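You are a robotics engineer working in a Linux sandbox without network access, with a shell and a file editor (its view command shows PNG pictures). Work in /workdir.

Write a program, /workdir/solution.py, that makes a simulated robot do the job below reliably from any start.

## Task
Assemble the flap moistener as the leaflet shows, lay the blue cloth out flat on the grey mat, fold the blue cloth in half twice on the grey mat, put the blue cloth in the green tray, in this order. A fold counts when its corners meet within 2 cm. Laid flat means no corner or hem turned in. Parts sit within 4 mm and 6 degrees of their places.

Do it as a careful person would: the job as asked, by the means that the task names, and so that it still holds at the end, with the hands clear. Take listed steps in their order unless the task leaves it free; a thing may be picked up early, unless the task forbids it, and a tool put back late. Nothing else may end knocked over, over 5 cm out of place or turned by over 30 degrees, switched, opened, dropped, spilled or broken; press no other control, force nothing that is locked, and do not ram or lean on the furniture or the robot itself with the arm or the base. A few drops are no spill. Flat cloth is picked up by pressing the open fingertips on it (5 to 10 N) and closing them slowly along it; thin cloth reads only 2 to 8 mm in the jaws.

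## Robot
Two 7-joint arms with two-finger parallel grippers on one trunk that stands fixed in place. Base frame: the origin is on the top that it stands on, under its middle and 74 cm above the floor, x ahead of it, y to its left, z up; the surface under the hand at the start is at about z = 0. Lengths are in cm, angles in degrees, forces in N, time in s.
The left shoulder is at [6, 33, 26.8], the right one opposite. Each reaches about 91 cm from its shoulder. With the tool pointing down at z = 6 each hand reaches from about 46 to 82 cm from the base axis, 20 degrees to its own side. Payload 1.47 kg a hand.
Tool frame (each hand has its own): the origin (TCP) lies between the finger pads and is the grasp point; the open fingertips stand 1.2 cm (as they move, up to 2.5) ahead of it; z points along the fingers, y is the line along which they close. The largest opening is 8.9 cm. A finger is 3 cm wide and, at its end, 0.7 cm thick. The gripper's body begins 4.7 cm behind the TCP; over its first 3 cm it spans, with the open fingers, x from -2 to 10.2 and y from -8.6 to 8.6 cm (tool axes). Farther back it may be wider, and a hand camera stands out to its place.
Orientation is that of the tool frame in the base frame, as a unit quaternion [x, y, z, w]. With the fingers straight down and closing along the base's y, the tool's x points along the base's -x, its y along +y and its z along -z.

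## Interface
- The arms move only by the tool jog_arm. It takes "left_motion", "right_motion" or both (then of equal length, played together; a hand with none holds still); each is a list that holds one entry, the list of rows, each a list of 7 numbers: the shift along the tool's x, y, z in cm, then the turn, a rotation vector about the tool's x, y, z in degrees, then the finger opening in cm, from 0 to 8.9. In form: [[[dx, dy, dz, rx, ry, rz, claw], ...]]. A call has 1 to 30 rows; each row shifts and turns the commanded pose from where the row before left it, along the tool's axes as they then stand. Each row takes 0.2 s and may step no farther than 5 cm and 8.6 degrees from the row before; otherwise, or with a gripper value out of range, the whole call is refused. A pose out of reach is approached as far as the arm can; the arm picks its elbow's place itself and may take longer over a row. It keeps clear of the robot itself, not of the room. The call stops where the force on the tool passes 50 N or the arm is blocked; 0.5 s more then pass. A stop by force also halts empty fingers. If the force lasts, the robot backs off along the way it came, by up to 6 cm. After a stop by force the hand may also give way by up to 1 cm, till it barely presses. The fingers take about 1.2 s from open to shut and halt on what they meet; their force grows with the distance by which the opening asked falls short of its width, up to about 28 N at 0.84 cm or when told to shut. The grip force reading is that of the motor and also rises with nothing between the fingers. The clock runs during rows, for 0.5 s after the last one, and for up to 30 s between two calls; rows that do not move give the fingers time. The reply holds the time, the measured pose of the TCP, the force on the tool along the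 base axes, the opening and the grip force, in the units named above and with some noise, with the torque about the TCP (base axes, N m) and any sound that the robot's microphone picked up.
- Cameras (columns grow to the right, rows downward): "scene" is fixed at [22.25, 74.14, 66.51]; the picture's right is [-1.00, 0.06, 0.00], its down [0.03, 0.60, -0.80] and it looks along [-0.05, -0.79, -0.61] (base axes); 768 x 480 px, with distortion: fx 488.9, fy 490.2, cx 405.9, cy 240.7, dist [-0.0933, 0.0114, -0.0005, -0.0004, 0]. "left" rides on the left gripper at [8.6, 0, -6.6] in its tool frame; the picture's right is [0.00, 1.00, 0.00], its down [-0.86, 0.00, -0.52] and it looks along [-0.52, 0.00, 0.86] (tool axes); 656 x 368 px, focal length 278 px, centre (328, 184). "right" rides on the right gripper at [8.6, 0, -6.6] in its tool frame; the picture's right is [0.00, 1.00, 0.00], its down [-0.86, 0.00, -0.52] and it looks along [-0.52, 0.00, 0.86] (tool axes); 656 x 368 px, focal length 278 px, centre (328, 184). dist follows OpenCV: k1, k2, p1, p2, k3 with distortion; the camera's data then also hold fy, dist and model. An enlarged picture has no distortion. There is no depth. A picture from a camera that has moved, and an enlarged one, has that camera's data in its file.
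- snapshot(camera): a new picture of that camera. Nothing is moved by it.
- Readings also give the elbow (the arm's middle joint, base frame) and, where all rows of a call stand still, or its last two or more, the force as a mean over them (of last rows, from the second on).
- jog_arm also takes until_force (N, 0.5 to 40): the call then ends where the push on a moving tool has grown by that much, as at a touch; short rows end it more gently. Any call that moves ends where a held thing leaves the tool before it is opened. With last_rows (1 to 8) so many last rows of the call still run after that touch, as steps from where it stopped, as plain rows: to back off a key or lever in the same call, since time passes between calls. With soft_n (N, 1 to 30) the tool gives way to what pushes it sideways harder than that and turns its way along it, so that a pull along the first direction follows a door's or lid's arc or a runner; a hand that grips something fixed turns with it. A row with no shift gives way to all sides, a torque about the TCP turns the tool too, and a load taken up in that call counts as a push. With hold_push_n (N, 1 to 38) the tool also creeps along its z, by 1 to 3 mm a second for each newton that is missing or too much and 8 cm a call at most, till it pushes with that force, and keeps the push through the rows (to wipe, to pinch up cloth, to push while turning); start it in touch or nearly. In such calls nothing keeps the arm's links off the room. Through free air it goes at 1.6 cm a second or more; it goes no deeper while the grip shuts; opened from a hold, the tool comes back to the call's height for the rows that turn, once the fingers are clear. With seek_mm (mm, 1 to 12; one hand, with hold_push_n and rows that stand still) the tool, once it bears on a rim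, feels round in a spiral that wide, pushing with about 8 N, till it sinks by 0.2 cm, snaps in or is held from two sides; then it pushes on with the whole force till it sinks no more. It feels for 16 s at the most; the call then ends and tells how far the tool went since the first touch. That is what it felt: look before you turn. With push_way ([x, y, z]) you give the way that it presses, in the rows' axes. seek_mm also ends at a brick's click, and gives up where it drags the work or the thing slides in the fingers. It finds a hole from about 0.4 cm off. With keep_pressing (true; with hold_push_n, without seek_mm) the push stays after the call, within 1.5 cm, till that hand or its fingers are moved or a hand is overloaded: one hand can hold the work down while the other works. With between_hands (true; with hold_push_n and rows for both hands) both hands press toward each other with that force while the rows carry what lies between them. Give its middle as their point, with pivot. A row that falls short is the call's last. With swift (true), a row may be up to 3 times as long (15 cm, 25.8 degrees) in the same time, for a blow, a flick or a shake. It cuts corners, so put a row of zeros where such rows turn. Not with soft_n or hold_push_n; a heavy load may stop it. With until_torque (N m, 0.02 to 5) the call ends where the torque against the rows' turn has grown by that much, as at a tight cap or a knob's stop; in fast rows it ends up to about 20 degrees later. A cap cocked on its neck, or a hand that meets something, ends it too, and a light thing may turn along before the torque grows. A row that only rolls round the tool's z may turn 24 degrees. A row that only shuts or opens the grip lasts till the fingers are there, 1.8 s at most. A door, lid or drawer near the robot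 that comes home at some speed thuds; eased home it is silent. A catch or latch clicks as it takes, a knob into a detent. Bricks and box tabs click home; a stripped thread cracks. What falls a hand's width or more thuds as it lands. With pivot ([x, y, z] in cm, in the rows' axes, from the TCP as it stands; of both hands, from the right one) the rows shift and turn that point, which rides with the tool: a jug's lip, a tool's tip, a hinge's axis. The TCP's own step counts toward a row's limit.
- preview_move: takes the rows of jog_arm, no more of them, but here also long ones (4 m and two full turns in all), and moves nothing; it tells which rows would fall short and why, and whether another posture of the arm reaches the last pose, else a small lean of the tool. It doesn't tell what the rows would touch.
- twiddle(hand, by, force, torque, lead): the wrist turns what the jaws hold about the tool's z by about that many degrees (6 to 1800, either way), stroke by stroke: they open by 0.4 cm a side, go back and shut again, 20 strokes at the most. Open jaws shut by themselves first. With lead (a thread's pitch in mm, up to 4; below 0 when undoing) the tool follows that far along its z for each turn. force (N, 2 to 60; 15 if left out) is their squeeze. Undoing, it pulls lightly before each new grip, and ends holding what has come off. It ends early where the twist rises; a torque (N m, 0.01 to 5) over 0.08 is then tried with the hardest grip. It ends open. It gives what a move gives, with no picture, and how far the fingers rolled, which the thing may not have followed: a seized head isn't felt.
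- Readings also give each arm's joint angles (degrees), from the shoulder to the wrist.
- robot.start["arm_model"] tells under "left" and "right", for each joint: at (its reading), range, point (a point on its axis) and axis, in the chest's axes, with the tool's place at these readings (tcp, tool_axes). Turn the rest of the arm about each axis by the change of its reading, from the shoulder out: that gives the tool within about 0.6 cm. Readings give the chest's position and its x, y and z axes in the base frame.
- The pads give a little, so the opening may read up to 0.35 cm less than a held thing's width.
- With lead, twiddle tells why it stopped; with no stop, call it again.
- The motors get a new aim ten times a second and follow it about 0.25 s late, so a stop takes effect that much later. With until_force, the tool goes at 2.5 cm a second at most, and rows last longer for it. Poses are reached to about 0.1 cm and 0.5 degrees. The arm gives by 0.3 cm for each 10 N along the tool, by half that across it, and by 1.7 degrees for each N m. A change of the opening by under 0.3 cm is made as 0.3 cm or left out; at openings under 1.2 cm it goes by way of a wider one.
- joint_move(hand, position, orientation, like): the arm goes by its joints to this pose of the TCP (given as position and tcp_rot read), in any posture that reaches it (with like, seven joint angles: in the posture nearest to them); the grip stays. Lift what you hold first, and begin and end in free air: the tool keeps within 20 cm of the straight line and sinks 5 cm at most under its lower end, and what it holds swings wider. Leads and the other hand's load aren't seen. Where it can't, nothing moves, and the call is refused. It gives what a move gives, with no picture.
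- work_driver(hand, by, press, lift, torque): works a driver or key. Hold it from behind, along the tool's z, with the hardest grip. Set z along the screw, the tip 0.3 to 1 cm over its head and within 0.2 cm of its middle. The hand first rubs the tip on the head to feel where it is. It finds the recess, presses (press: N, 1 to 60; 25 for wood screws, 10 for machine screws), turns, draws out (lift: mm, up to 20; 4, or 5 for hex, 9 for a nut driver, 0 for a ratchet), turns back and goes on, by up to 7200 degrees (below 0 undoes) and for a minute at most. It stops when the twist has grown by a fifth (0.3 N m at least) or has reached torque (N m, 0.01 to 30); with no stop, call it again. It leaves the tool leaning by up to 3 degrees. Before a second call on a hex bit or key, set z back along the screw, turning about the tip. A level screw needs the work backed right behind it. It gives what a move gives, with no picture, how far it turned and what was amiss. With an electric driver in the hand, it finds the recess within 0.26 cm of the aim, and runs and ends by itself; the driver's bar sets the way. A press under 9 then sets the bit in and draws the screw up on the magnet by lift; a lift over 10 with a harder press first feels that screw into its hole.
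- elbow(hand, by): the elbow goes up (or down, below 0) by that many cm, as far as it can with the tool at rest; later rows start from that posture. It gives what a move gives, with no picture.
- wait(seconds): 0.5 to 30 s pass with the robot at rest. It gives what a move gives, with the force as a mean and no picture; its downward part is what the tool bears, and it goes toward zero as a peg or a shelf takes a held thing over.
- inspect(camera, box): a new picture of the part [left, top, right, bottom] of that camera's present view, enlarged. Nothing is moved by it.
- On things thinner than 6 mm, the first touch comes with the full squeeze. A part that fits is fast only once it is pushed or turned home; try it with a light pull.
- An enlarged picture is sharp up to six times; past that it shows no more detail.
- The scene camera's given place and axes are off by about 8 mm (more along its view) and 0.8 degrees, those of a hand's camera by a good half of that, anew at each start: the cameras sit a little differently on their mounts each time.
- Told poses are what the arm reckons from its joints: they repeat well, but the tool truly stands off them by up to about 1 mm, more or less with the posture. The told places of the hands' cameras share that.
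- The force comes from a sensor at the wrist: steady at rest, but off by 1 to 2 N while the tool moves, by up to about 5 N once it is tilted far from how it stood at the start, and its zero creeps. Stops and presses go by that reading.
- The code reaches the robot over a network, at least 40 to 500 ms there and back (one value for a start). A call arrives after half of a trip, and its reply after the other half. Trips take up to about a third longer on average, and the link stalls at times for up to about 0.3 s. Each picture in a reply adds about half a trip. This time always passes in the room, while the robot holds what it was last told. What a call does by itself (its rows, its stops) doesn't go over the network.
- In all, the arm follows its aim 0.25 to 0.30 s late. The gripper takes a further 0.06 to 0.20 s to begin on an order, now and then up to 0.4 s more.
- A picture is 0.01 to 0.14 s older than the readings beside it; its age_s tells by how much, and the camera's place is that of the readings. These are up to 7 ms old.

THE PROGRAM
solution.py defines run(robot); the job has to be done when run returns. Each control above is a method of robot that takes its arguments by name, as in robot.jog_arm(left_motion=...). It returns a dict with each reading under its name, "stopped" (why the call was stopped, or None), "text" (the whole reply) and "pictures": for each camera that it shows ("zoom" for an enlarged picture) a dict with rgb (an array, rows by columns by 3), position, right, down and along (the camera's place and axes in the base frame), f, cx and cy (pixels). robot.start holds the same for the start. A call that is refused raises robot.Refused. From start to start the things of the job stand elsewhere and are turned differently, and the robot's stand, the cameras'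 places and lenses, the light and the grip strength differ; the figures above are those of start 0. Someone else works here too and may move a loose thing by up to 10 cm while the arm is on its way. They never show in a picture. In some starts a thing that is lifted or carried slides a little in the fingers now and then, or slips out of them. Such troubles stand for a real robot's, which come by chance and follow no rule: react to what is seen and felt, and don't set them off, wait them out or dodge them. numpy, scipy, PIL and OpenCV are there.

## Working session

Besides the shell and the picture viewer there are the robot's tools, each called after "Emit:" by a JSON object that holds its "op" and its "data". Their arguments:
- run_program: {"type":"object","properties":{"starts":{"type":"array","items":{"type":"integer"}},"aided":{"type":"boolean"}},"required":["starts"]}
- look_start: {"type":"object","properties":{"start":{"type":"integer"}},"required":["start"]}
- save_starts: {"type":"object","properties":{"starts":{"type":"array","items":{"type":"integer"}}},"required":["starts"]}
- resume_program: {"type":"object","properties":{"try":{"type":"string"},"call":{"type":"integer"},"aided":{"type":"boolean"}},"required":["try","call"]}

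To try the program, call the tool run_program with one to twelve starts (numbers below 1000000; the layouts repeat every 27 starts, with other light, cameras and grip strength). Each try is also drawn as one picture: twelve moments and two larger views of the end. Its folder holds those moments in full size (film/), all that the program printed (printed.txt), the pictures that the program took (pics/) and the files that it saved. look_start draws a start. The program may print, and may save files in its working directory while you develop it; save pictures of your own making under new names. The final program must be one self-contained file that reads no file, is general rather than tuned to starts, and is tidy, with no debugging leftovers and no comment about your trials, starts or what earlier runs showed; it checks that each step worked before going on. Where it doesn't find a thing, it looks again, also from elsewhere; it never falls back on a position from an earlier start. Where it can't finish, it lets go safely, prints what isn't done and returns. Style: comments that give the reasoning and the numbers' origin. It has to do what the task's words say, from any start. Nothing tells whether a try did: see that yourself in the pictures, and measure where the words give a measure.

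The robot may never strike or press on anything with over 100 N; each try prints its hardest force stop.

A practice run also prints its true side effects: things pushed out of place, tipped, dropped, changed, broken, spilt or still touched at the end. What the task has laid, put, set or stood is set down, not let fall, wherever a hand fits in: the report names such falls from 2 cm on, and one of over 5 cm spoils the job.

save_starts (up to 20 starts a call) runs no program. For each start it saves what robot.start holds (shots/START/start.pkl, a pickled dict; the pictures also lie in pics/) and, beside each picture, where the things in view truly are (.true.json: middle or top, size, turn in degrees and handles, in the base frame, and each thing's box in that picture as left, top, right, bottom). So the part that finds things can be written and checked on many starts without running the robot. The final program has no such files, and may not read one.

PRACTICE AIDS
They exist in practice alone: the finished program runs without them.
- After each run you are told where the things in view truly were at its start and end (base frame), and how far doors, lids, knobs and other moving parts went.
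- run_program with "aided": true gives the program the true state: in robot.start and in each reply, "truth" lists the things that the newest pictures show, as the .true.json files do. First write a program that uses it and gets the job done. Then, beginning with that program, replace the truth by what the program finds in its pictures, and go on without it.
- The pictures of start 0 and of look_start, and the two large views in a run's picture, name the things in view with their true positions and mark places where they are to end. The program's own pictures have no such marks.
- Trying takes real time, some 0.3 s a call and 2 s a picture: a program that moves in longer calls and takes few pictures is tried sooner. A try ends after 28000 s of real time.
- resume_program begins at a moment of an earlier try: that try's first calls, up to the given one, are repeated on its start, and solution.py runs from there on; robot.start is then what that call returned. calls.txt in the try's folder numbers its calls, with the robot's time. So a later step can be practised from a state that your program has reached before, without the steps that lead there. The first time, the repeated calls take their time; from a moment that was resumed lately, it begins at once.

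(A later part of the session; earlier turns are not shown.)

```bash
cd /workdir; cat src/k_fold.py src/m_run.py
```

```text
# ---------------------------------------------------------------------------------------------
# Folding the cloth
# ---------------------------------------------------------------------------------------------

# The more layers a pinch is to take, the more cloth it needs to get the undermost off the mat.
PAIR_PINCH = (5.8, 3.9)          # two corners that lie on each other
CREASE_PINCH = (4.2, 2.8)        # along a crease
CARRY_PINCH = (3.5, 2.5)         # across a crease
AMPLE = 1.3                      # a plan with this score needs no bettering


def size_after(ways):
    """The cloth's extent after these folds: along the first one's direction, and across it."""
    return CLOTH_SIDE / np.array([1 + (len(ways) > 0), 1 + (len(ways) > 1)])


def turned(vectors, angle):
    return [way(heading(vector) + angle) for vector in vectors]


class Folder(Spreader):
    """Folds the flat cloth twice and puts it in the tray.

    For the first fold both hands lift it by its middle line and lay it down again, so that
    the halves hang level by themselves. For the second they take one end over to the other.
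    `ways` are the directions of the folds made so far; the four corners end in the direction of
    their sum.
    """

    # A held corner's way over to the opposite one, as shares of the length, of the height that a
    # taut cloth would allow and of the tilt. Staying under that height spares the lower half.
    ARC = ((0.04, 0.2, 0), (0.22, 0.68, 0.15), (0.48, 0.92, 0.4), (0.72, 0.75, 0.7),
           (0.92, 0.3, 0.95), (1, 0, 1))
    # Tilted outward by 35 degrees at the end, the jaws lay the pinched tip down pointing the
    # right way. Where there is no room for that, they tilt less or askew: (cost, outward, aside).
    TILTS = sorted(((35 - tilt) / 35 + abs(aside) / 80, tilt, aside)
                   for tilt in (35, 23, 12, 0) for aside in (0, 14, -14, 28, -28))

    def __init__(self, rig, mat, centre):
        super().__init__(rig, mat, centre)
        self.half_beds = []
        self.begin([])

    def begin(self, ways):
        """Note that the cloth has these folds now, and that nothing has been done to it since."""
        self.ways, self.strokes, self.slides = ways, 0, 0
        self.was_on_mat = self.carried = False

    # ---- plans ----

    def plan_halving(self, quad, floor):
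        """(score, poses, grips, how to lay) for lifting the flat cloth by a middle line.

        If it lies a little askew, the lines that halve the angles of its diagonals serve best.
        """
        middle, options = quad.mean(axis=0), []
        for k in range(4):
            along = unit(unit(quad[k] - middle) + unit(quad[k - 1] - middle))
            hems = [((a + b) / 2 - middle) @ along for a, b in (quad[[k, k - 1]], quad[[k - 2, k - 3]])]
            options.append((0, Ridge(middle + along * (hems[0] - 2), left_of(along)),
                            Ridge(middle + along * (hems[1] + 2), left_of(along))))
        span = min(dist(left.xy, right.xy) for _, left, right in options)
        return self.best_lift(HALF, self.half_beds, options, round(span, 1), floor)

    def grip_at(self, quad, index, out, crease):
        """The grip on a corner of the halved cloth, which is to be folded toward `out`."""
        corner, middle = quad[index], quad.mean(axis=0)
        edges = [unit(quad[k % 4] - corner) for k in (index + 1, index - 1)]
        if (corner - middle) @ crease < 0:
            return Grip(corner, unit(sum(edges)), PAIR_PINCH, 2)
        # At the crease the jaws close along it. The hands are 11 cm apart: this one leans away.
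        along, across = sorted(edges, key=lambda edge: -abs(edge @ out))
        return Grip(corner + across * 1.8, along, CREASE_PINCH, 2, crease * 18)

    def arc(self, grip, goal, side, tilt):
        """The spots of a hand that lays one corner on another, lets go and backs off."""
        # As the pinch relaxes, the corner creeps on by some 0.3 cm.
        out, low = -goal.inward, 2.0
        end, lean = goal.xy - out * 0.3, grip.lean + tilt @ np.array([out, left_of(out)])
        swing, radius = wrap(heading(out) - heading(grip.inward)), dist(grip.xy, end) / 2
        spots = [Spot(grip.xy + (end - grip.xy) * share, low + height * (radius - low),
                      side + swing * share, 0, grip.lean + (lean - grip.lean) * part, share == 1)
                 for share, height, part in self.ARC]
        back = from_rotvec(at(left_of(lean), 0)) @ UP * 3
        return [*grip.spots(side), *spots, Spot(end, low - 0.4, side + swing, 1.5, lean, True),
                Spot(end + back[:2], low + back[2], side + swing, 1.5, lean, True),
                Spot(end + back[:2], 9, side + swing, 1.5, lean / 2)]

    def arcs(self, arm, grip, goal, floor):
        """(cost, spots) of the best few arcs on which this hand could take that corner over."""
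        found = []
        for side in grip.sides:
            if self.planner.plan([{arm: grip.spots(side)[1]}], floor)[1]:
                arcs = ((cost, self.arc(grip, goal, side, tilt)) for cost, *tilt in self.TILTS)
                found += itertools.islice((
                    (cost, spots) for cost, spots in arcs
                    if self.planner.plan([{arm: spot} for spot in spots[7:10]], floor + cost)[1]), 5)
        return found

    def plan_fold(self, quad, crease, floor):
        """(score, poses, grips, direction) of the best second fold."""
        best = (floor, None, None, None)
        for out in [out for out in normals_of(quad) if abs(out @ crease) < 0.5]:
            order, grips = np.argsort(quad @ out), [self.grip_at(quad, k, out, crease) for k in range(4)]
            goals = {held: next(k for k in order[2:] if (k - held) % 2) for held in order[:2]}
            folded = np.array([(corner + quad[goals.get(k, k)]) / 2 for k, corner in enumerate(quad)])
            astray = 6 * self.off_mat(folded)
            for held in (order[:2], order[1::-1]) if best[0] + astray < AMPLE else ():
                choices = []
                for arm, k in zip(self.arms, held):
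                    choices.append(self.arcs(arm, grips[k], grips[goals[k]], best[0] + astray)
                                   if all(choices) else [])
                for (a, left), (b, right) in sorted(itertools.product(*choices),
                                                    key=lambda pair: pair[0][0] + pair[1][0]):
                    cost = astray + max(a, b) + min(a, b) / 2
                    spots = [dict(zip(self.arms, both)) for both in zip(left, right)]
                    if self.planner.plan(spots[7:8], best[0] + cost + 0.05)[1] is None:
                        continue
                    score, poses = self.planner.plan(spots, best[0] + cost + 0.05)
                    if poses is not None and self.planner.passable(poses):
                        best = (score - cost, poses, dict(zip(self.arms, (grips[k] for k in held))), out)
        return best

    def plan_carry(self, quad, ways, floor):
        """(score, poses, grips, direction) for one hand to take the cloth to the tray.

        Held by the middle of the second crease, all four layers hang alike and cannot shift. They
        are drawn in over the tray's rim, so that the corners trail and do not stub on its floor.
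        """
        best, tray = (floor, None, None, None), self.rig.obstacles["tray"]
        crease = quad[np.argsort(quad @ ways[1])[:2]].mean(axis=0)
        grip = Grip(crease - 0.3 * ways[0], ways[1], CARRY_PINCH, 1)
        hang, ahead = CLOTH_SIDE / 2 - grip.depth, CLOTH_SIDE / 4 - grip.depth
        rim = ahead + tray.half[0]
        for arm, side in itertools.product(self.arms, grip.sides):
            lifting = [*grip.spots(side), Spot(grip.xy + grip.inward, 5, side),
                       Spot(grip.xy + grip.inward * hang * 0.6, hang + 4, side)]
            most, lift = self.planner.plan([{arm: spot} for spot in lifting], best[0] + 0.05)
            for onward in map(way, heading(tray.axes[:, 0]) + np.arange(0, 360, 90)) if lift else ():
                end = tray.centre[:2] + onward * ahead
                swing = wrap(heading(onward) - heading(-grip.inward))
                laying = [Spot(end - onward * back, z, side + swing) for back, z in (
                    (rim + 5, hang + 7), (rim + 4, hang + 1), (rim - 2, hang - 1), (hang - 2.4, 7),
                    (5.3, 4.5), (2.3, 3.5), (0, 1.0))]
                edge = np.array([at(end - onward * (rim + 4) + left_of(onward) * s, 2) for s in (-7, 0, 7)])
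                score, lay = self.planner.plan([{arm: spot} for spot in laying], best[0] + 0.05)
                score = min(score, most) - abs(swing) / 400 + min(self.rig.free(edge) - 1, 0) / 2
                if lay is not None and score > best[0]:
                    best = (score, lift + lay, {arm: grip}, onward)
        return best

    def plan_next(self, quad, ways, floor):
        if len(ways) == 2:
            return self.plan_carry(quad, ways, floor)
        return self.plan_fold(quad, -ways[0], floor) if ways else self.plan_halving(quad, floor)

    def off_mat(self, quad):
        """The share of a rectangle that does not lie on the mat."""
        local = (cover_of(quad, 24) - self.mat[:2]) @ turn(UP, self.mat[2])[:2, :2]
        return float(np.mean((np.abs(local) > np.divide(MAT_SIZE, 2)).any(axis=1)))

    def places(self, ways, now):
        """(cost, corners, ways) of the places on and round the mat that have room for the cloth.

        The flat cloth cannot be turned by much, so it has to keep in line with the mat.
        """
        options = []
        for u, v, angle in itertools.product(range(-20, 21, 2), range(-12, 21, 2),
                                             range(0, 360, 45) if ways else (-15, 0, 15)):
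            middle, toward = self.on_mat(u, v), self.mat[2] + angle
            place = rectangle_at(middle, way(toward), *size_after(ways))
            swing, room = wrap(toward - heading(ways[0])) if ways else 0, self.room_for(place)
            if room > -0.3:
                options.append((3 * self.off_mat(place) + dist(middle, now) / 100 + max(1.5 - room, 0) / 3
                                + (abs(swing) / 300 if ways else abs(angle) / 50),
                                place, turned(ways, swing)))
        return sorted(options, key=lambda option: option[0])

    def site(self, ways, now, floor=-6.0):
        """(corners, ways) at the place that best suits the next step; None if none beats `floor`.

        Where the robot stands close to the mat, the part that is to be lifted may have to
        overhang it.
        """
        best = (floor, None)
        for cost, place, new_ways in self.places(ways, now):
            least = max(best[0] + cost + 0.15, -2.5)
            if least > AMPLE or cost > 2.2:
                break
            score, poses = self.plan_next(place, new_ways, least)[:2]
            if poses is not None:
                best = (score - cost, (place, new_ways))
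        return best[1]

    def lay_out_plans(self):
        """Choose where the halved cloth is to be laid, and from that where the flat one is."""
        site = self.site([way(0)], self.mat[:2])
        goal, ways = (site[0].mean(axis=0), site[1]) if site else (self.mat[:2], [way(self.mat[2])])
        self.half_beds = sorted((
            (4 * self.off_mat(place) + 0.3 * (self.overhang(place) > -1) + dist(place.mean(axis=0), goal) / 40
             + abs(wrap(heading(new[0]) - heading(ways[0]), 180)) / 300, place.mean(axis=0), heading(-new[0]))
            for _, place, new in self.places(ways, goal)), key=lambda bed: bed[0])[:150]
        site = self.site([], self.mat[:2])
        self.home = site[0].mean(axis=0) if site else self.mat[:2]

    # ---- moves ----

    def halve(self, outline, poses, grips, how):
        """Both hands lift the flat cloth by its middle line and lay it down with that ahead."""
        self.pinch(grips, poses, outline)
        self.begin([])
        self.lead(poses[2:4], 2.0)
        self.lay(poses[4:], how[1])
        self.begin([-way(how[1][2])])

    def fold(self, outline, poses, grips, out):
        """Both hands take one end of the halved cloth and lay it on the other."""
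        rig, quad = self.rig, outline.quad()
        self.pinch(grips, poses, outline)
        for arm, grip in grips.items():
            # What was pinched off the planned place is to land mirrored in the fold.
            miss = arm.tips()[:2] - grip.xy
            for pose, share in zip(poses[2:], [share for share, _, _ in self.ARC] + [1] * 3):
                p, r, claw = pose[arm]
                pose[arm] = (p + at(miss - 2 * share * (miss @ out) * out, 0), r, claw)
        self.begin([*self.ways, out])
        self.centre = quad.mean(axis=0) + out * np.ptp(quad @ out) / 4
        self.lead(poses[2:-3], 2.0)
        # The jaws open only a little, and slowly, so that they do not flick the corners.
        rig.jog({arm: rig.line((arm.aim_p, arm.aim_r, 0), pose, count=4) + [pose] * 2
                 for arm, pose in poses[-3].items()})
        for arm in self.arms:
            arm.busy = False
        rig.move_both(poses[-2:-1], 1.0)
        rig.move_both(poses[-1:])

    def carry(self, outline, poses, grips, onward):
        """One hand takes the folded cloth and draws it down into the tray."""
        arm, ways = next(iter(grips)), self.ways
        self.pinch(grips, poses[:4], outline)
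        self.begin([])
        self.lead(poses[2:4], 2.0)
        hanging = np.array([(x, 0, z, 2.0) for x in (-6, 0, 6) for z in (6, 13)])
        self.rig.travel(arm, *poses[4][arm], load=hanging)
        self.centre = self.rig.obstacles["tray"].centre[:2]
        self.lead(poses[5:], 1.5)
        self.release([arm])
        self.begin(turned(ways, heading(onward) - heading(-ways[1])))
        self.was_on_mat = self.carried = True

    def bring(self, outline, place, ways):
        """Slide the cloth to this place; the first time, to the nearest one wholly on the mat."""
        if not self.was_on_mat:
            place, ways = next((option[1:] for option in self.places(ways, place.mean(axis=0))
                                if self.overhang(option[1]) < -0.7), (place, ways))
        swing = (wrap(heading(ways[0]) - heading(self.ways[0])) if ways else
                 wrap(heading(normals_of(place)[0]) - heading(normals_of(outline.quad())[0]), 90))
        self.slides += 1
        self.slide(outline, place.mean(axis=0), swing)
        self.ways = ways

    # ---- checks ----

    def misfit(self, outline):
        """By how much the outline's worst side differs from that of the cloth as it should lie."""
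        quad = outline.quad()
        first = self.ways[0] if self.ways else normals_of(quad)[0]
        edges = np.roll(quad, -1, axis=0) - quad
        wanted = [size_after(self.ways)[int(abs(unit(edge) @ first) < 0.7)] for edge in edges]
        return float(np.abs(sides_of(quad) - wanted).max())

    def neaten(self, outline):
        """Smooth the corners that may be curled; False once there is no more to be done."""
        if not self.ways:
            # A flat corner shows up to 0.6 short, and one with an old crease in it a little more.
            worked = self.strokes < 8 and self.smooth(outline, 0.8 + 0.05 * self.strokes, self.strokes)
        else:
            # A curl in an upper layer does not show in the outline, so the pinched pair is stroked.
            corner = max(outline.quad(), key=lambda corner: corner @ sum(self.ways))
            worked = (len(self.ways) == 2 and not self.strokes
                      and self.stroke(corner, unit(outline.centre - corner), 6.5 + self.carried))
        self.strokes += worked
        return worked

    def step(self):
        """Look at the cloth and do the one thing that it needs next; True once it is in the tray."""
        folds = len(self.ways)
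        outline = self.look((34, 29.9, 22)[folds], (0.2, 0.4, 0.7)[folds] + 0.4 * self.carried)
        quad, share = outline.quad(), outline.area / size_after(self.ways).prod()
        self.ways = [max(normals_of(quad), key=lambda normal: normal @ old) for old in self.ways]
        misfit, cut = self.misfit(outline), -min(map(outline.depth, quad))
        if share > 0.88 and misfit < 1.8 and self.neaten(outline):
            return False
        if share < 0.93 or misfit > (1.5, LIMIT, LIMIT)[folds] or cut > (1.2, 2.5, 2.5)[folds]:
            loose = sum(self.ways, np.zeros(2))
            self.begin([])
            self.open_out(outline, loose)
            return False
        if folds == 2:
            tray = find_tray(self.rig, [])
            self.planner.known.clear()
            if self.carried and tray.inside(quad).min() > 1.0:
                return True
        self.was_on_mat |= self.overhang(quad) < (0.3 if self.slides < 2 else 1.5)
        score, *plan = self.plan_next(quad, self.ways, -2.5)
        # A slide has to be worth its while, and more so each time.
        enough = score - 3 * self.off_mat(quad) + 0.4 * (1 + self.slides) ** 2
        better = None if self.carried else self.site(
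            self.ways, outline.centre, enough if self.was_on_mat and plan[0] else -6.0)
        if better is not None:
            self.bring(outline, *better)
        elif plan[0] is None:
            raise Trouble("the hands have no room for the cloth's next step")
        else:
            (self.halve, self.fold, self.carry)[folds](outline, *plan)
        return False

    def put_away(self):
        self.lay_out_plans()
        for _ in range(ROUNDS):
            try:
                if self.step():
                    return
            except Trouble as trouble:
                print(f"cloth: {trouble}; looking again")
                self.put_down()
        raise Trouble("the cloth is not folded in the tray")


ROUNDS = 45
LIMIT = 1.1



# ---------------------------------------------------------------------------------------------
# The job
# ---------------------------------------------------------------------------------------------

def find_heap(rig, mat, views):
    """The box round the crumpled cloth, as the survey shows it or else as closer views do."""
    for bearing in range(0, 360, 90):
        heap = patch(views, navy, 0.9, 3.3, 70)
        if heap is not None:
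            return heap
        views = views + [rig.look_down(Box(mat[:2] + 15 * way(bearing), 0, 20, 20, 0).corners()[::2], 50)]
    raise Trouble("the cloth is not to be seen")


def hands_clear(rig):
    """Set down whatever is still held, and lift both hands well off the things."""
    for arm in rig.arms.values():
        if arm.busy:
            with contextlib.suppress(Trouble):
                rig.move(arm, at(arm.aim_p, min(arm.aim_p[2], 3)), step=0.5, until_force=4)
            rig.jog({arm: [(arm.aim_p, arm.aim_r, min(arm.opening + 2, FULL_OPEN))]})
        arm.busy = False
        rig.withdraw(arm, 15.0)


def run(robot):
    rig = Rig(robot)
    undone = ["assemble the flap moistener", "lay the cloth flat, fold it and put it in the tray"]
    try:
        mat, views = survey(rig)
        find_tray(rig, views)
        assembly = Assembly(rig, mat, views)
        rig.obstacles["cloth"] = find_heap(rig, mat, views)
        assembly.build()
        undone.pop(0)
        Folder(rig, mat, rig.obstacles.pop("cloth").centre).put_away()
        undone.pop(0)
    except (Trouble, robot.Refused) as trouble:
        print(f"Giving up: {trouble}.")
    hands_clear(rig)
    print("Not done: " + "; ".join(undone) + "." if undone else "Done.")
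```

```bash
cd /workdir; cat dev/exp30.py; cat dev/build.sh
```

```text
V = {}
def ears(job, o, tag):
    K = np.array(SPY[0].T['blue cloth']['own_corners']); st = []
    for j in range(4):
        q = min(o.quad(), key=lambda q: dist(q, K[j, :2])); cut, i, z = -o.depth(q), (K[j, :2] - q) @ unit(o.centre - q), K[j, 2]
        kind = 'ok' if cut < 1.05 and i < 1.6 else 'under' if z < 0.2 and i > 2.2 else 'up' if z >= 0.2 and i > cut + 0.4 else 'pleat'
        st.append((kind, q, cut, i, z, K[j]))
    log(SPY[0].n, 'EARS', tag, 'A%.2f' % (o.area / CLOTH_SIDE ** 2), *['%d%s:%s %.1f/%.1f/%.1f' % (j, 'H' if any(dist(s[1], h) < 9 for h in job.held) else '', s[0], *s[2:5]) for j, s in enumerate(st)])
    return st
def about_inner(p, r, opening, inward, frames):
    """r is the level hand; frames are (opening, lean), lean > 0 raises the outer finger."""
    sign = np.sign(r[:2, 1] @ inward)
    def to_inner(gap): return np.array([0, sign * (gap + 0.7) / 2, tip_lead(gap)])
    def axes(lean): return turn(at(left_of(inward), 0), lean) @ r
    inner = p + axes(frames[0][1]) @ to_inner(opening)
    return [(inner - axes(lean) @ to_inner(gap), axes(lean), gap) for gap, lean in frames]
def ramp(a, b, la, lb):
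    n = max(int(abs(a - b) / 0.5), 1)
    return list(zip(np.linspace(a, b, n + 1)[1:], np.linspace(la, lb, n + 1)[1:]))
TOPPLE = [(6.7, 9)] * 2 + ramp(6.7, 1.5, 9, 11) + [(1.5, 5)] * 2 + ramp(1.5, 6.0, 5, -0.5) + [(6.0, -0.5)] * 5
def dwell(depth): return [(1.3, 3)] * 2 + ramp(1.3, depth - 1.1, 3, 1.5) + [(depth - 1.1, -1)] * 18
class Job(Folder):
    held = []
    def work(self, arm, place, inward, r, frames, hover=2.5):
        gap, lean = frames[0]; rl = turn(at(left_of(inward), 0), lean) @ r; sign = np.sign(r[:2, 1] @ inward)
        p = at(place, 0) - rl @ np.array([0, sign * gap / 2, tip_lead(gap)])
        self.rig.move(arm, p + hover * UP, rl, gap); self.rig.move(arm, arm.aim_p); self.touch(arm, p)
        self.rig.jog({arm: about_inner(arm.aim_p, r, gap, inward, frames)}, hold_push_n=4)
    def treat(self, corner, inward, frames, depth=6.5):
        place = corner + inward * depth
        found = self.planner.one_hand([(0, [Spot(place - inward * g / 2, z, side, g) for g, z in ((frames[0][0], 7), (frames[0][0], 0), (6.5, 0), (6.5, 7))]) for side in (heading(inward) + 90, heading(inward) - 90)])
        if found is None: return False
        arm, poses, _ = found; self.planner.approach(poses)
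        self.work(arm, place, inward, poses[1][arm][1], frames); self.rig.look(arm); log(SPY[0].n, '  held', Kc().tolist()); self.release([arm], poses[-1]); return True
    def pinch(self, grips, poses, outline):
        super().pinch(grips, poses, outline)
        for arm, g in grips.items(): arm.inner = np.sign(arm.r[:2, 1] @ g.inward)
    def iron(self, arms):
        rig = self.rig; self.held = [a.tips()[:2] for a in arms]
        for arm in arms:
            inward = unit(arm.aim_r[:2, 1] * arm.inner); h = arm.tips()[:2]; r = hand_down(side_of(arm.aim_r))
            if abs(arm.aim_r[2, 2]) < 0.99: r = from_rotvec(np.degrees(np.cross(arm.aim_r[:, 2], -UP))) @ arm.aim_r; log('  leaning', arm.aim_r[:, 2])
            if V['v'] == 'A':
                rig.move(arm, claw=3.0); rig.move(arm, arm.aim_p + 2.5 * UP)
                self.work(arm, h + inward * 3.2, inward, r, TOPPLE)
            else:
                p = at(h + inward * 1.2, 0) - r[:, 2] * tip_lead(0)
                rig.move(arm, p + 0.7 * UP, r, step=0.7); self.touch(arm, p); rig.look(arm)
                wide = 4.2 if V['v'] == 'B' or len(arms) < 2 else 4.2 + 1.3 * (V['v'] == 'C')
                rig.jog({arm: about_inner(arm.aim_p, r, 0, inward, [(0, 0)] * 2 + ramp(0, wide, 0, 0) + [(wide, 0)] * 3)}, hold_push_n=4)
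                rig.look(arm)
            rig.move(arm, arm.aim_p + 2.5 * UP)
    def lay(self, poses, bed):
        if V['v'] != 'A': poses[-1] = {a: (p + 1.5 * UP, r, c) for a, (p, r, c) in poses[-1].items()}
        self.lead(poses, 2.0); self.centre = bed[1]; self.iron(self.arms); self.release(self.arms, poses[-3])
    def lay_trail(self, arm, poses):
        if V['v'] != 'A': poses[-1] = {a: (p + 1.2 * UP, r, c) for a, (p, r, c) in poses[-1].items()}
        self.lead(poses, 3.5); self.head = arm.tips()[:2]; self.centre = (self.head + poses[-5][arm][0][:2]) / 2
        self.iron([arm]); self.release([arm], poses[-3])
    def spread(self, outline, first, last, drape, turn_over=False):
        keep, ends = -3.0 if turn_over else 1.5 * (drape is SQUARE), (Grip.on(first), Grip.on(last))
        if V['v'] == 'C' and drape is SQUARE:
            ends = []
            for c, other in ((first, last), (last, first)):
                along, across = sorted(c.ways, key=lambda w: -w @ (other.xy - c.xy))
                ends.append(Grip(c.xy + across * 1.6, along, (4.2, 4.8)))
        _, poses, grips, how = self.best_lift(drape, self.beds(drape), [(keep, *ends[::-1]), (-keep, *ends)], drape.width - V['less'], -9.0)
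        if poses is None: return False
        self.pinch(grips, poses, outline); self.lead(poses[2:5], 4.0); span = self.stretch(how[2])
        poses = self.planner.plan(self.laying(*how, span), -3.0)[1]
        held = SQUARE if span < CLOTH_SIDE + 4.2 - V['less'] else TRIANGLE
        if poses is None or held is not drape or not self.planner.passable(poses):
            holds = {arm: (arm.tips(), side_of(arm.r)) for arm in self.arms}
            _, poses, how = self.best_bed(held, self.beds(held), holds, span)
            if poses is None: raise Trouble("the hands have no room to lay the cloth")
        self.lay(poses, how[1]); log(SPY[0].n, 'spread', round(held.width), turn_over, True); return True
def run(robot):
    s = which(robot); V['v'] = VAR[s]; V['less'] = 4.2 if V['v'] == 'A' else 7.0; log('CLOTH BEGINS', V)
    if V['v'] != 'A':
        Grip.on = classmethod(lambda cls, c: cls(c.xy + c.inward * max(c.cut - 1.7, 0), c.inward, (3.4, 5.0)))
        SQUARE.__init__(CLOTH_SIDE, CLOTH_SIDE, *((3.5, 45.0) if V['v'] == 'B' else (1.6, 0.0)))
    rig, job, tray = cloth_job(robot); job.__class__ = Job; job.home = job.mat[:2] + (4, 0); n = 0
    while SPY[0].n < 270:
        try:
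            o = job.look(34)
            if o.area / CLOTH_SIDE ** 2 < 0.88: job.open_out(o, np.zeros(2)); continue
            st = ears(job, o, 'laid'); did = False
            for j, (kind, q, cut, i, z, k) in enumerate(st):
                if kind in ('up', 'pleat'):
                    depth = max(6.5, 2 * cut + 2.5) if kind == 'up' else 6.5
                    did |= job.treat(q, unit(o.centre - q), dwell(depth) if kind == 'up' else TOPPLE, depth)
            if did: o = job.look(34); st = ears(job, o, 'cured')
            under = [s[1] for s in st if s[0] == 'under']; n += 1
            hems = sorted(o.hems()[:4], key=lambda h: -sum(dist(c.xy, u) < 4 for c in h[1:] for u in under) * 50 + (h[1].xy + h[2].xy) @ way(90 * n) / 10)
            if not any(job.spread(o, a, b, SQUARE, bool(under)) for _, a, b in hems): job.open_out(o, np.zeros(2))
        except Trouble as t:
            print('cloth:', t); job.put_down()
def Kc(): return np.array(SPY[0].T['blue cloth']['own_corners'])
VAR = dict(zip((1, 5, 7, 10, 11, 13, 14, 15, 16, 19, 21, 23), 'ABCABCABCABC'))
#!/bin/bash
cd /workdir; cat src/[a-y]_*.py dev/devlib.py "$@" > solution.py; python3 -m py_compile solution.py; date
```

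```bash
cd /workdir; cat src/f_cloth_see.py src/g_pair.py; cat dev/clothlog.py | cut -c1-260
```

```text
# ---------------------------------------------------------------------------------------------
# Seeing the cloth
# ---------------------------------------------------------------------------------------------

CLOTH_SIDE = 28.4        # the cloth is square; measured on it lying flat
OUTLINE_STEP = 0.2       # spacing of the points of an outline
CLOTH_BLUE = 0.8         # navy() reads about 1.4 on the cloth and under 0.3 on the mat and the top


def resample(loop, step):
    loop = np.vstack([loop, loop[:1]])
    along = np.r_[0, np.cumsum(np.linalg.norm(np.diff(loop, axis=0), axis=1))]
    marks = np.arange(0, along[-1] - step / 2, step)
    return np.c_[np.interp(marks, along, loop[:, 0]), np.interp(marks, along, loop[:, 1])]


def area_of(loop):
    x, y = np.asarray(loop).T
    return float(x @ np.roll(y, -1) - y @ np.roll(x, -1)) / 2


def left_of(v):
    return np.stack([-v[..., 1], v[..., 0]], axis=-1)


def line_through(points):
    """(point, unit direction) of the line along these points, from the first toward the last."""
    vx, vy, x, y = cv2.fitLine(np.float32(points), cv2.DIST_L1, 0, 0.001, 0.001).ravel()
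    along = np.array([vx, vy], float)
    return np.array([x, y], float), along * np.sign(along @ (points[-1] - points[0]))


def meeting(first, second):
    """Where two lines (point, direction) cross."""
    s = np.linalg.lstsq(np.c_[first[1], -second[1]], second[0] - first[0], rcond=None)[0]
    return first[0] + s[0] * first[1]


def bulge(points):
    """How far a run of points strays from the straight line between its ends."""
    return float(np.abs((points - points[0]) @ left_of(unit(points[-1] - points[0]))).max())


def depth_in(loop, xy):
    """How far a point lies inside a loop (below 0: outside)."""
    return cv2.pointPolygonTest(np.float32(loop), (float(xy[0]), float(xy[1])), True)


class Corner:
    """A corner of an outline; `legs` are the lengths of straight outline ahead and behind.

    Where its tip is curled, `xy` is where its sides would meet and `cut` is how much is missing.
    """

    def __init__(self, loop, index):
        runs = [loop[(index + sense * np.arange(len(loop) // 2)) % len(loop)] for sense in (1, -1)]
        lines, self.xy = [line_through(run[3:17]) for run in runs], loop[index]
        for first, last, near in ((3, 17, 0.6), (22, 50, 4.5)):
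            sides = [line_through(run[first:last]) for run in runs]
            if (max(bulge(run[first:last]) for run in runs) < 0.35
                    and dist(meeting(*sides), loop[index]) < near
                    and (first < 10 or (abs(sides[0][1] @ sides[1][1]) < 0.35
                                        and depth_in(loop, meeting(*sides)) < 0.3))):
                lines, self.xy = sides, meeting(*sides)
        self.index, self.ways = index, [line[1] for line in lines]
        self.cut = max(-depth_in(loop, self.xy), 0.0)
        self.inward = unit(self.ways[0] + self.ways[1])
        self.angle = float(np.degrees(np.arccos(np.clip(self.ways[0] @ self.ways[1], -1, 1))))
        self.legs = [OUTLINE_STEP * next((n for n in range(5, len(run), 3) if bulge(run[:n]) > 0.6),
                                         len(run)) for run in runs]

    def oddness(self):
        """0 for a right angle, as one of the cloth's own corners makes; 1 when 40 degrees off."""
        return max(abs(self.angle - 90) - 8, 0) / 32


class Outline:
    """The cloth's outline on the top, anticlockwise."""

    def __init__(self, loop):
        self.loop = resample(loop if area_of(loop) > 0 else loop[::-1], OUTLINE_STEP)
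        self.area, self.centre = area_of(self.loop), self.loop.mean(axis=0)
        ahead, behind = (np.roll(self.loop, k, axis=0) - self.loop for k in (-10, 10))
        angles = np.degrees(np.arctan2((left_of(ahead) * behind).sum(1), (ahead * behind).sum(1)))
        angles %= 360
        sharpest = ndimage.minimum_filter1d(angles, 17, mode="wrap")
        self.corners = []
        for index in np.flatnonzero((angles == sharpest) & (angles < 145)):
            corner = Corner(self.loop, index)
            if all(dist(corner.xy, other.xy) > 1 for other in self.corners):
                self.corners.append(corner)

    def run(self, first, last):
        """The points from one index on to another."""
        count = len(self.loop)
        return self.loop[(first + np.arange((last - first) % count + 1)) % count]

    def depth(self, xy):
        return depth_in(self.loop, xy)

    def hems(self):
        """(doubt, corner, corner) for each stretch of the outline that may be a whole hem."""
        found = []
        for first, last in itertools.permutations(self.corners, 2):
            run = np.vstack([first.xy, self.run(first.index, last.index)[22:-22], last.xy])
            length = np.linalg.norm(np.diff(run, axis=0), axis=1).sum()
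            if len(run) > 2 and 19 < dist(first.xy, last.xy) < CLOTH_SIDE + 2 and length < CLOTH_SIDE + 6:
                found.append((max(abs(length - CLOTH_SIDE) - 0.6, 0) / 4 + bulge(run) / 6
                              + (first.oddness() + last.oddness()) / 2
                              + (first.cut + last.cut) / 10, first, last))
        return sorted(found, key=lambda hem: hem[0])

    def ends(self):
        """The two points that lie farthest apart, as corners."""
        spans = np.linalg.norm(self.loop[:, None] - self.loop[None], axis=2)
        return [Corner(self.loop, index) for index in np.unravel_index(spans.argmax(), spans.shape)]

    def quad(self):
        """The four corners in which the lines along its four sides meet, anticlockwise."""
        box = cv2.boxPoints(cv2.minAreaRect(np.float32(self.loop)))
        box = box if area_of(box) > 0 else box[::-1]
        ends = [int(np.argmin(np.linalg.norm(self.loop - corner, axis=1))) for corner in box]
        runs = [self.run(a, b) for a, b in zip(ends, np.roll(ends, -1))]
        if min(map(len, runs)) < 20:
            return np.array(box, float)
        lines = [line_through(run[len(run) // 10:-len(run) // 10]) for run in runs]
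        return np.array([meeting(lines[k - 1], lines[k]) for k in range(4)])


def sides_of(quad):
    return np.linalg.norm(np.roll(quad, -1, axis=0) - quad, axis=1)


def rectangle_at(middle, along, length, width):
    """The corners of a rectangle, anticlockwise."""
    signs = np.array([(-1, -1), (1, -1), (1, 1), (-1, 1)])
    return middle + signs * (length / 2, width / 2) @ np.array([along, left_of(along)])


def cover_of(quad, count):
    """A grid of points over a rectangle, from edge to edge."""
    return np.linspace(np.linspace(quad[0], quad[1], count),
                       np.linspace(quad[3], quad[2], count), count).reshape(-1, 2)


def normals_of(quad):
    """The directions from a rectangle's middle to its four sides."""
    return [unit(quad[k] + quad[k - 1] - 2 * quad.mean(axis=0)) for k in range(4)]


def trace_cloth(views, centre, reach, level):
    """(outline, whether all of it shows) of the largest blue patch round a point, or (None, False).

    Each place is taken from the first of the views that shows it.
    """
    chart = Chart(centre, reach, reach / 300)
    blue = chart.lay(views[0], navy(views[0]), level)
    for view in views[1:]:
        blue = np.where(np.isnan(blue), chart.lay(view, navy(view), level), blue)
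    mask = cv2.morphologyEx(np.uint8(np.nan_to_num(blue) > CLOTH_BLUE), cv2.MORPH_OPEN,
                            np.ones((3, 3), np.uint8))
    contours = cv2.findContours(mask, cv2.RETR_EXTERNAL, cv2.CHAIN_APPROX_NONE)[0]
    contour = max(contours, key=cv2.contourArea, default=None)
    if contour is None or cv2.contourArea(contour) * chart.step ** 2 < 60:
        return None, False
    columns, rows = contour[:, 0].T
    unseen = ndimage.binary_dilation(np.isnan(blue), iterations=3, border_value=1)
    loop = ndimage.gaussian_filter1d(chart.xy[rows, columns], 1.5, axis=0, mode="wrap")
    return Outline(loop), not unseen[rows, columns].any()
# ---------------------------------------------------------------------------------------------
# Fitting the arms to ways of the fingertips
# ---------------------------------------------------------------------------------------------

LEANS = [np.zeros(2)] + [size * way(angle) for size in (14, 28) for angle in range(0, 360, 45)]
LEAST_ROOM = 0.3         # no pose with less clearance is used
NO_WAY = (-99.0, None)


def tip_pose(tip, side, opening, lean=(0.0, 0.0)):
    """(position, axes, opening) with the fingertips at `tip` and the wrist leaning by `lean`.

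    The height is that of their lowest edge: a pad is 3 cm wide and 0.7 cm thick.
    """
    r = from_rotvec([-lean[1], lean[0], 0.0]) @ hand_down(side)
    rise = 1.5 * abs(r[2, 0]) + (opening / 2 + 0.7) * abs(r[2, 1])
    return np.asarray(tip, float) + UP * rise - r[:, 2] * tip_lead(opening), r, opening


class Spot:
    """Where a hand's fingertips are to be, with the heading of its camera and its opening."""

    def __init__(self, xy, z, side, opening=0.0, lean=(0.0, 0.0), stiff=False):
        self.tip, self.side, self.opening, self.lean = at(xy, z), side, opening, np.array(lean)
        self.key, self.stiff = tuple(np.round(np.r_[self.tip, side % 360, opening, lean], 1)), stiff

    def leans(self):
        """The further leans that it allows. On the top, both fingertips have to touch, so there
        the hand may only rock along the pads."""
        if self.stiff:
            return LEANS[:1]
        return LEANS if self.tip[2] > 0 else [rock * way(self.side) for rock in (0, 10, -10, 20, -20)]

    def cost(self, lean):
        """Leaning does most harm where the cloth is taken up or laid down."""
        return np.linalg.norm(lean) / np.interp(self.tip[2], (0, 2.5, 8), (15, 20, 50))

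    def pose(self, lean):
        """A pad that leans touches the top with its edge, so that edge goes to the place."""
        shift = at(unit(lean), 0) * -0.8 * (self.tip[2] <= 0)
        return tip_pose(self.tip + shift, self.side, self.opening, self.lean + lean)


class Planner:
    """Fits one or two arms to a row of stations {arm: Spot}, leaning the hands only if need be."""

    def __init__(self, rig):
        self.rig, self.known = rig, {}

    def option(self, arm, spot, lean):
        """(clearance, pose, posture, spheres) of one arm, were the other out of its way."""
        key = (arm.name, spot.key, *np.round(lean))
            rig, pose = self.rig, spot.pose(lean)
            q = arm.posture(pose[0], pose[1])
            room = rig.clearance(arm, q, spot.opening, (), rig.trunk(rig.other(arm)))
            self.known[key] = (room, pose, q, None if q is None else rig.bulk(arm, q, spot.opening))

    def fit(self, arm, spot, floor, other=None):
        """(score, pose, posture, spheres) of the least leaning option that has room."""
        best = (-99.0, None, None, None)
        for lean in spot.leans():
            if max(best[0], floor) >= 2.0 - spot.cost(lean):
                break
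            room, pose, q, bulk = self.option(arm, spot, lean)
            if room > LEAST_ROOM and other is not None:
                room = min(room, gap(bulk, other) - 1.0)
            if room > LEAST_ROOM:
                score = min(room, 2.0) - spot.cost(lean) - max(abs(q[6]) - 125, 0) / 30
                best = max(best, (score, pose, q, bulk), key=lambda fit: fit[0])
        return best

    def plan(self, stations, floor=-1.0):
        """(score, poses): the least clearance, less a little for leaning; NO_WAY under `floor`."""
        least, poses, before = 2.0, [], {}
        for station in stations:
            fits = {arm: self.fit(arm, spot, floor) for arm, spot in station.items()}
            if min(fit[0] for fit in fits.values()) < floor:
                return NO_WAY
            if len(fits) == 2 and gap(*(fit[3] for fit in fits.values())) < 3:
                for arm in list(fits) * 2:
                    others = fits[self.rig.other(arm)][3]
                    fits[arm] = max(self.fit(arm, station[arm], floor, others),
                                    (-98.0, *fits[arm][1:]), key=lambda fit: fit[0])
            least = min(least, *(fit[0] for fit in fits.values()))
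            # The wrist cannot roll through its stop between two stations.
            if least < floor or any(abs(fits[arm][2][6] - before[arm][2][6]) > 130 for arm in before):
                return NO_WAY
            before = fits
            poses.append({arm: fit[1] for arm, fit in fits.items()})
        return least, poses

    def passable(self, poses):
        """Whether the arms keep clear on the straight ways between these stations too."""
        rig = self.rig
        for start, end in zip(poses, poses[1:]):
            count = max(len(rig.line(start[arm], end[arm])) for arm in start) // 2 + 1
            ways = {arm: rig.line(start[arm], end[arm], count=count)[:-1] for arm in start}
            for index in range(count - 1):
                qs = {arm: arm.posture(*ways[arm][index][:2]) for arm in start}
                if any(q is None for q in qs.values()):
                    return False
                for arm, q in qs.items():
                    other = rig.other(arm)
                    spheres = rig.bulk(other, qs[other], 0) if other in qs else rig.trunk(other)
                    if rig.clearance(arm, q, ways[arm][index][2], (), spheres) < 0:
                        return False
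        return True

    def one_hand(self, ways, floor=-1.5):
        """(arm, poses, index) for the best of these (cost, spots) with either hand, or None."""
        best = (floor, None)
        for index, (cost, spots) in enumerate(ways):
            for arm in self.rig.arms.values():
                score, poses = self.plan([{arm: spot} for spot in spots], best[0] + cost)
                if poses is not None and score - cost > best[0] and self.passable(poses):
                    best = (score - cost, (arm, poses, index))
        return best[1]

    def approach(self, poses):
        """Bring the hands to the first of these stations, and an idle arm out of their way."""
        rig, hovers = self.rig, poses[0]
        for arm in hovers if len(hovers) == 1 else ():
            rig.make_way(rig.other(arm), np.vstack(
                [rig.bulk(arm, arm.posture(*pose[arm][:2])) for pose in poses]))
        for order in itertools.permutations(hovers):
            try:
                for arm in order:
                    rig.travel(arm, *hovers[arm])
                    arm.busy = True
                return
            except Trouble as trouble:
                last = trouble
                for arm in hovers:
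                    arm.busy = False
        raise last


def tc(tag):
    s = SPY[0]; t = s.T.get('blue cloth')
    if t: log(s.n, tag, 'truth', t['own_corners'], t['lies_open'], t['top_z'])
def _look(s, a, r):
    tc('look'); q = r.quad()
    pickle.dump(dict(n=SPY[0].n, loop=r.loop, corners=[(c.xy, c.angle) for c in r.corners], truth=SPY[0].T.get('blue cloth')), OUTS); OUTS.flush()
    return 'area %.2f long %.0f sides %s cut %s over %.1f hems %s' % (r.area / CLOTH_SIDE ** 2, dist(*[c.xy for c in r.ends()]), sides_of(q), np.array([-r.depth(c) for c in q]), s.overhang(q), [round(h[0], 2) for h in r.hems()[:3]])
OUTS = open('outs.pkl', 'wb')
_wrap(ClothHands, 'look', _look)
_wrap(Spreader, 'stretch', lambda s, a, r: '%.1f %s %s' % (r, s.arms[0].force, s.arms[1].force))
_wrap(Spreader, 'spread', lambda s, a, r: '%s %s %s' % (round(a[3].width), a[4], r))
_wrap(Spreader, 'trail', lambda s, a, r: '')
_rel = ClothHands.release
def _release(s, *a):
    log(SPY[0].n, 'release', *['%s %s %d %.2f' % (x.name[0], x.tips(), side_of(x.r), x.opening) for x in a[0]]); _rel(s, *a)
ClothHands.release = _release
def cloth_job(robot):
    robot = Spy(robot); rig = Rig(robot)
    mat, views = survey(rig)
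    pickle.dump({h: rig.arms[h].mount for h in HANDS}, open('mounts.pkl', 'wb'))
    tray = find_tray(rig, views)
    job = Assembly(rig, mat, views)
    b = patch(views, navy, 0.9, 3.3, 70)
    pickle.dump((mat, rig.obstacles.keys().__repr__()), open('mat.pkl', 'wb'))
    pickle.dump({n: (type(o).__name__, o.__dict__) for n, o in rig.obstacles.items()}, open('room.pkl', 'wb'))
    return rig, Folder(rig, mat, b.centre), tray
_wrap(ClothHands, 'pinch', lambda s, a, r: ' '.join('%s %.2f' % (x.name[0], x.opening) for x in a[0]))
_wrap(ClothHands, 'slide', lambda s, a, r: '%s -> %s by %.0f' % (a[0].centre.round(), a[1].round(), a[2]))
_wrap(ClothHands, 'cure', lambda s, a, r: '%s cut %.1f try %d %s' % (a[1].round(), -a[0].depth(a[1]), a[2], r))
```

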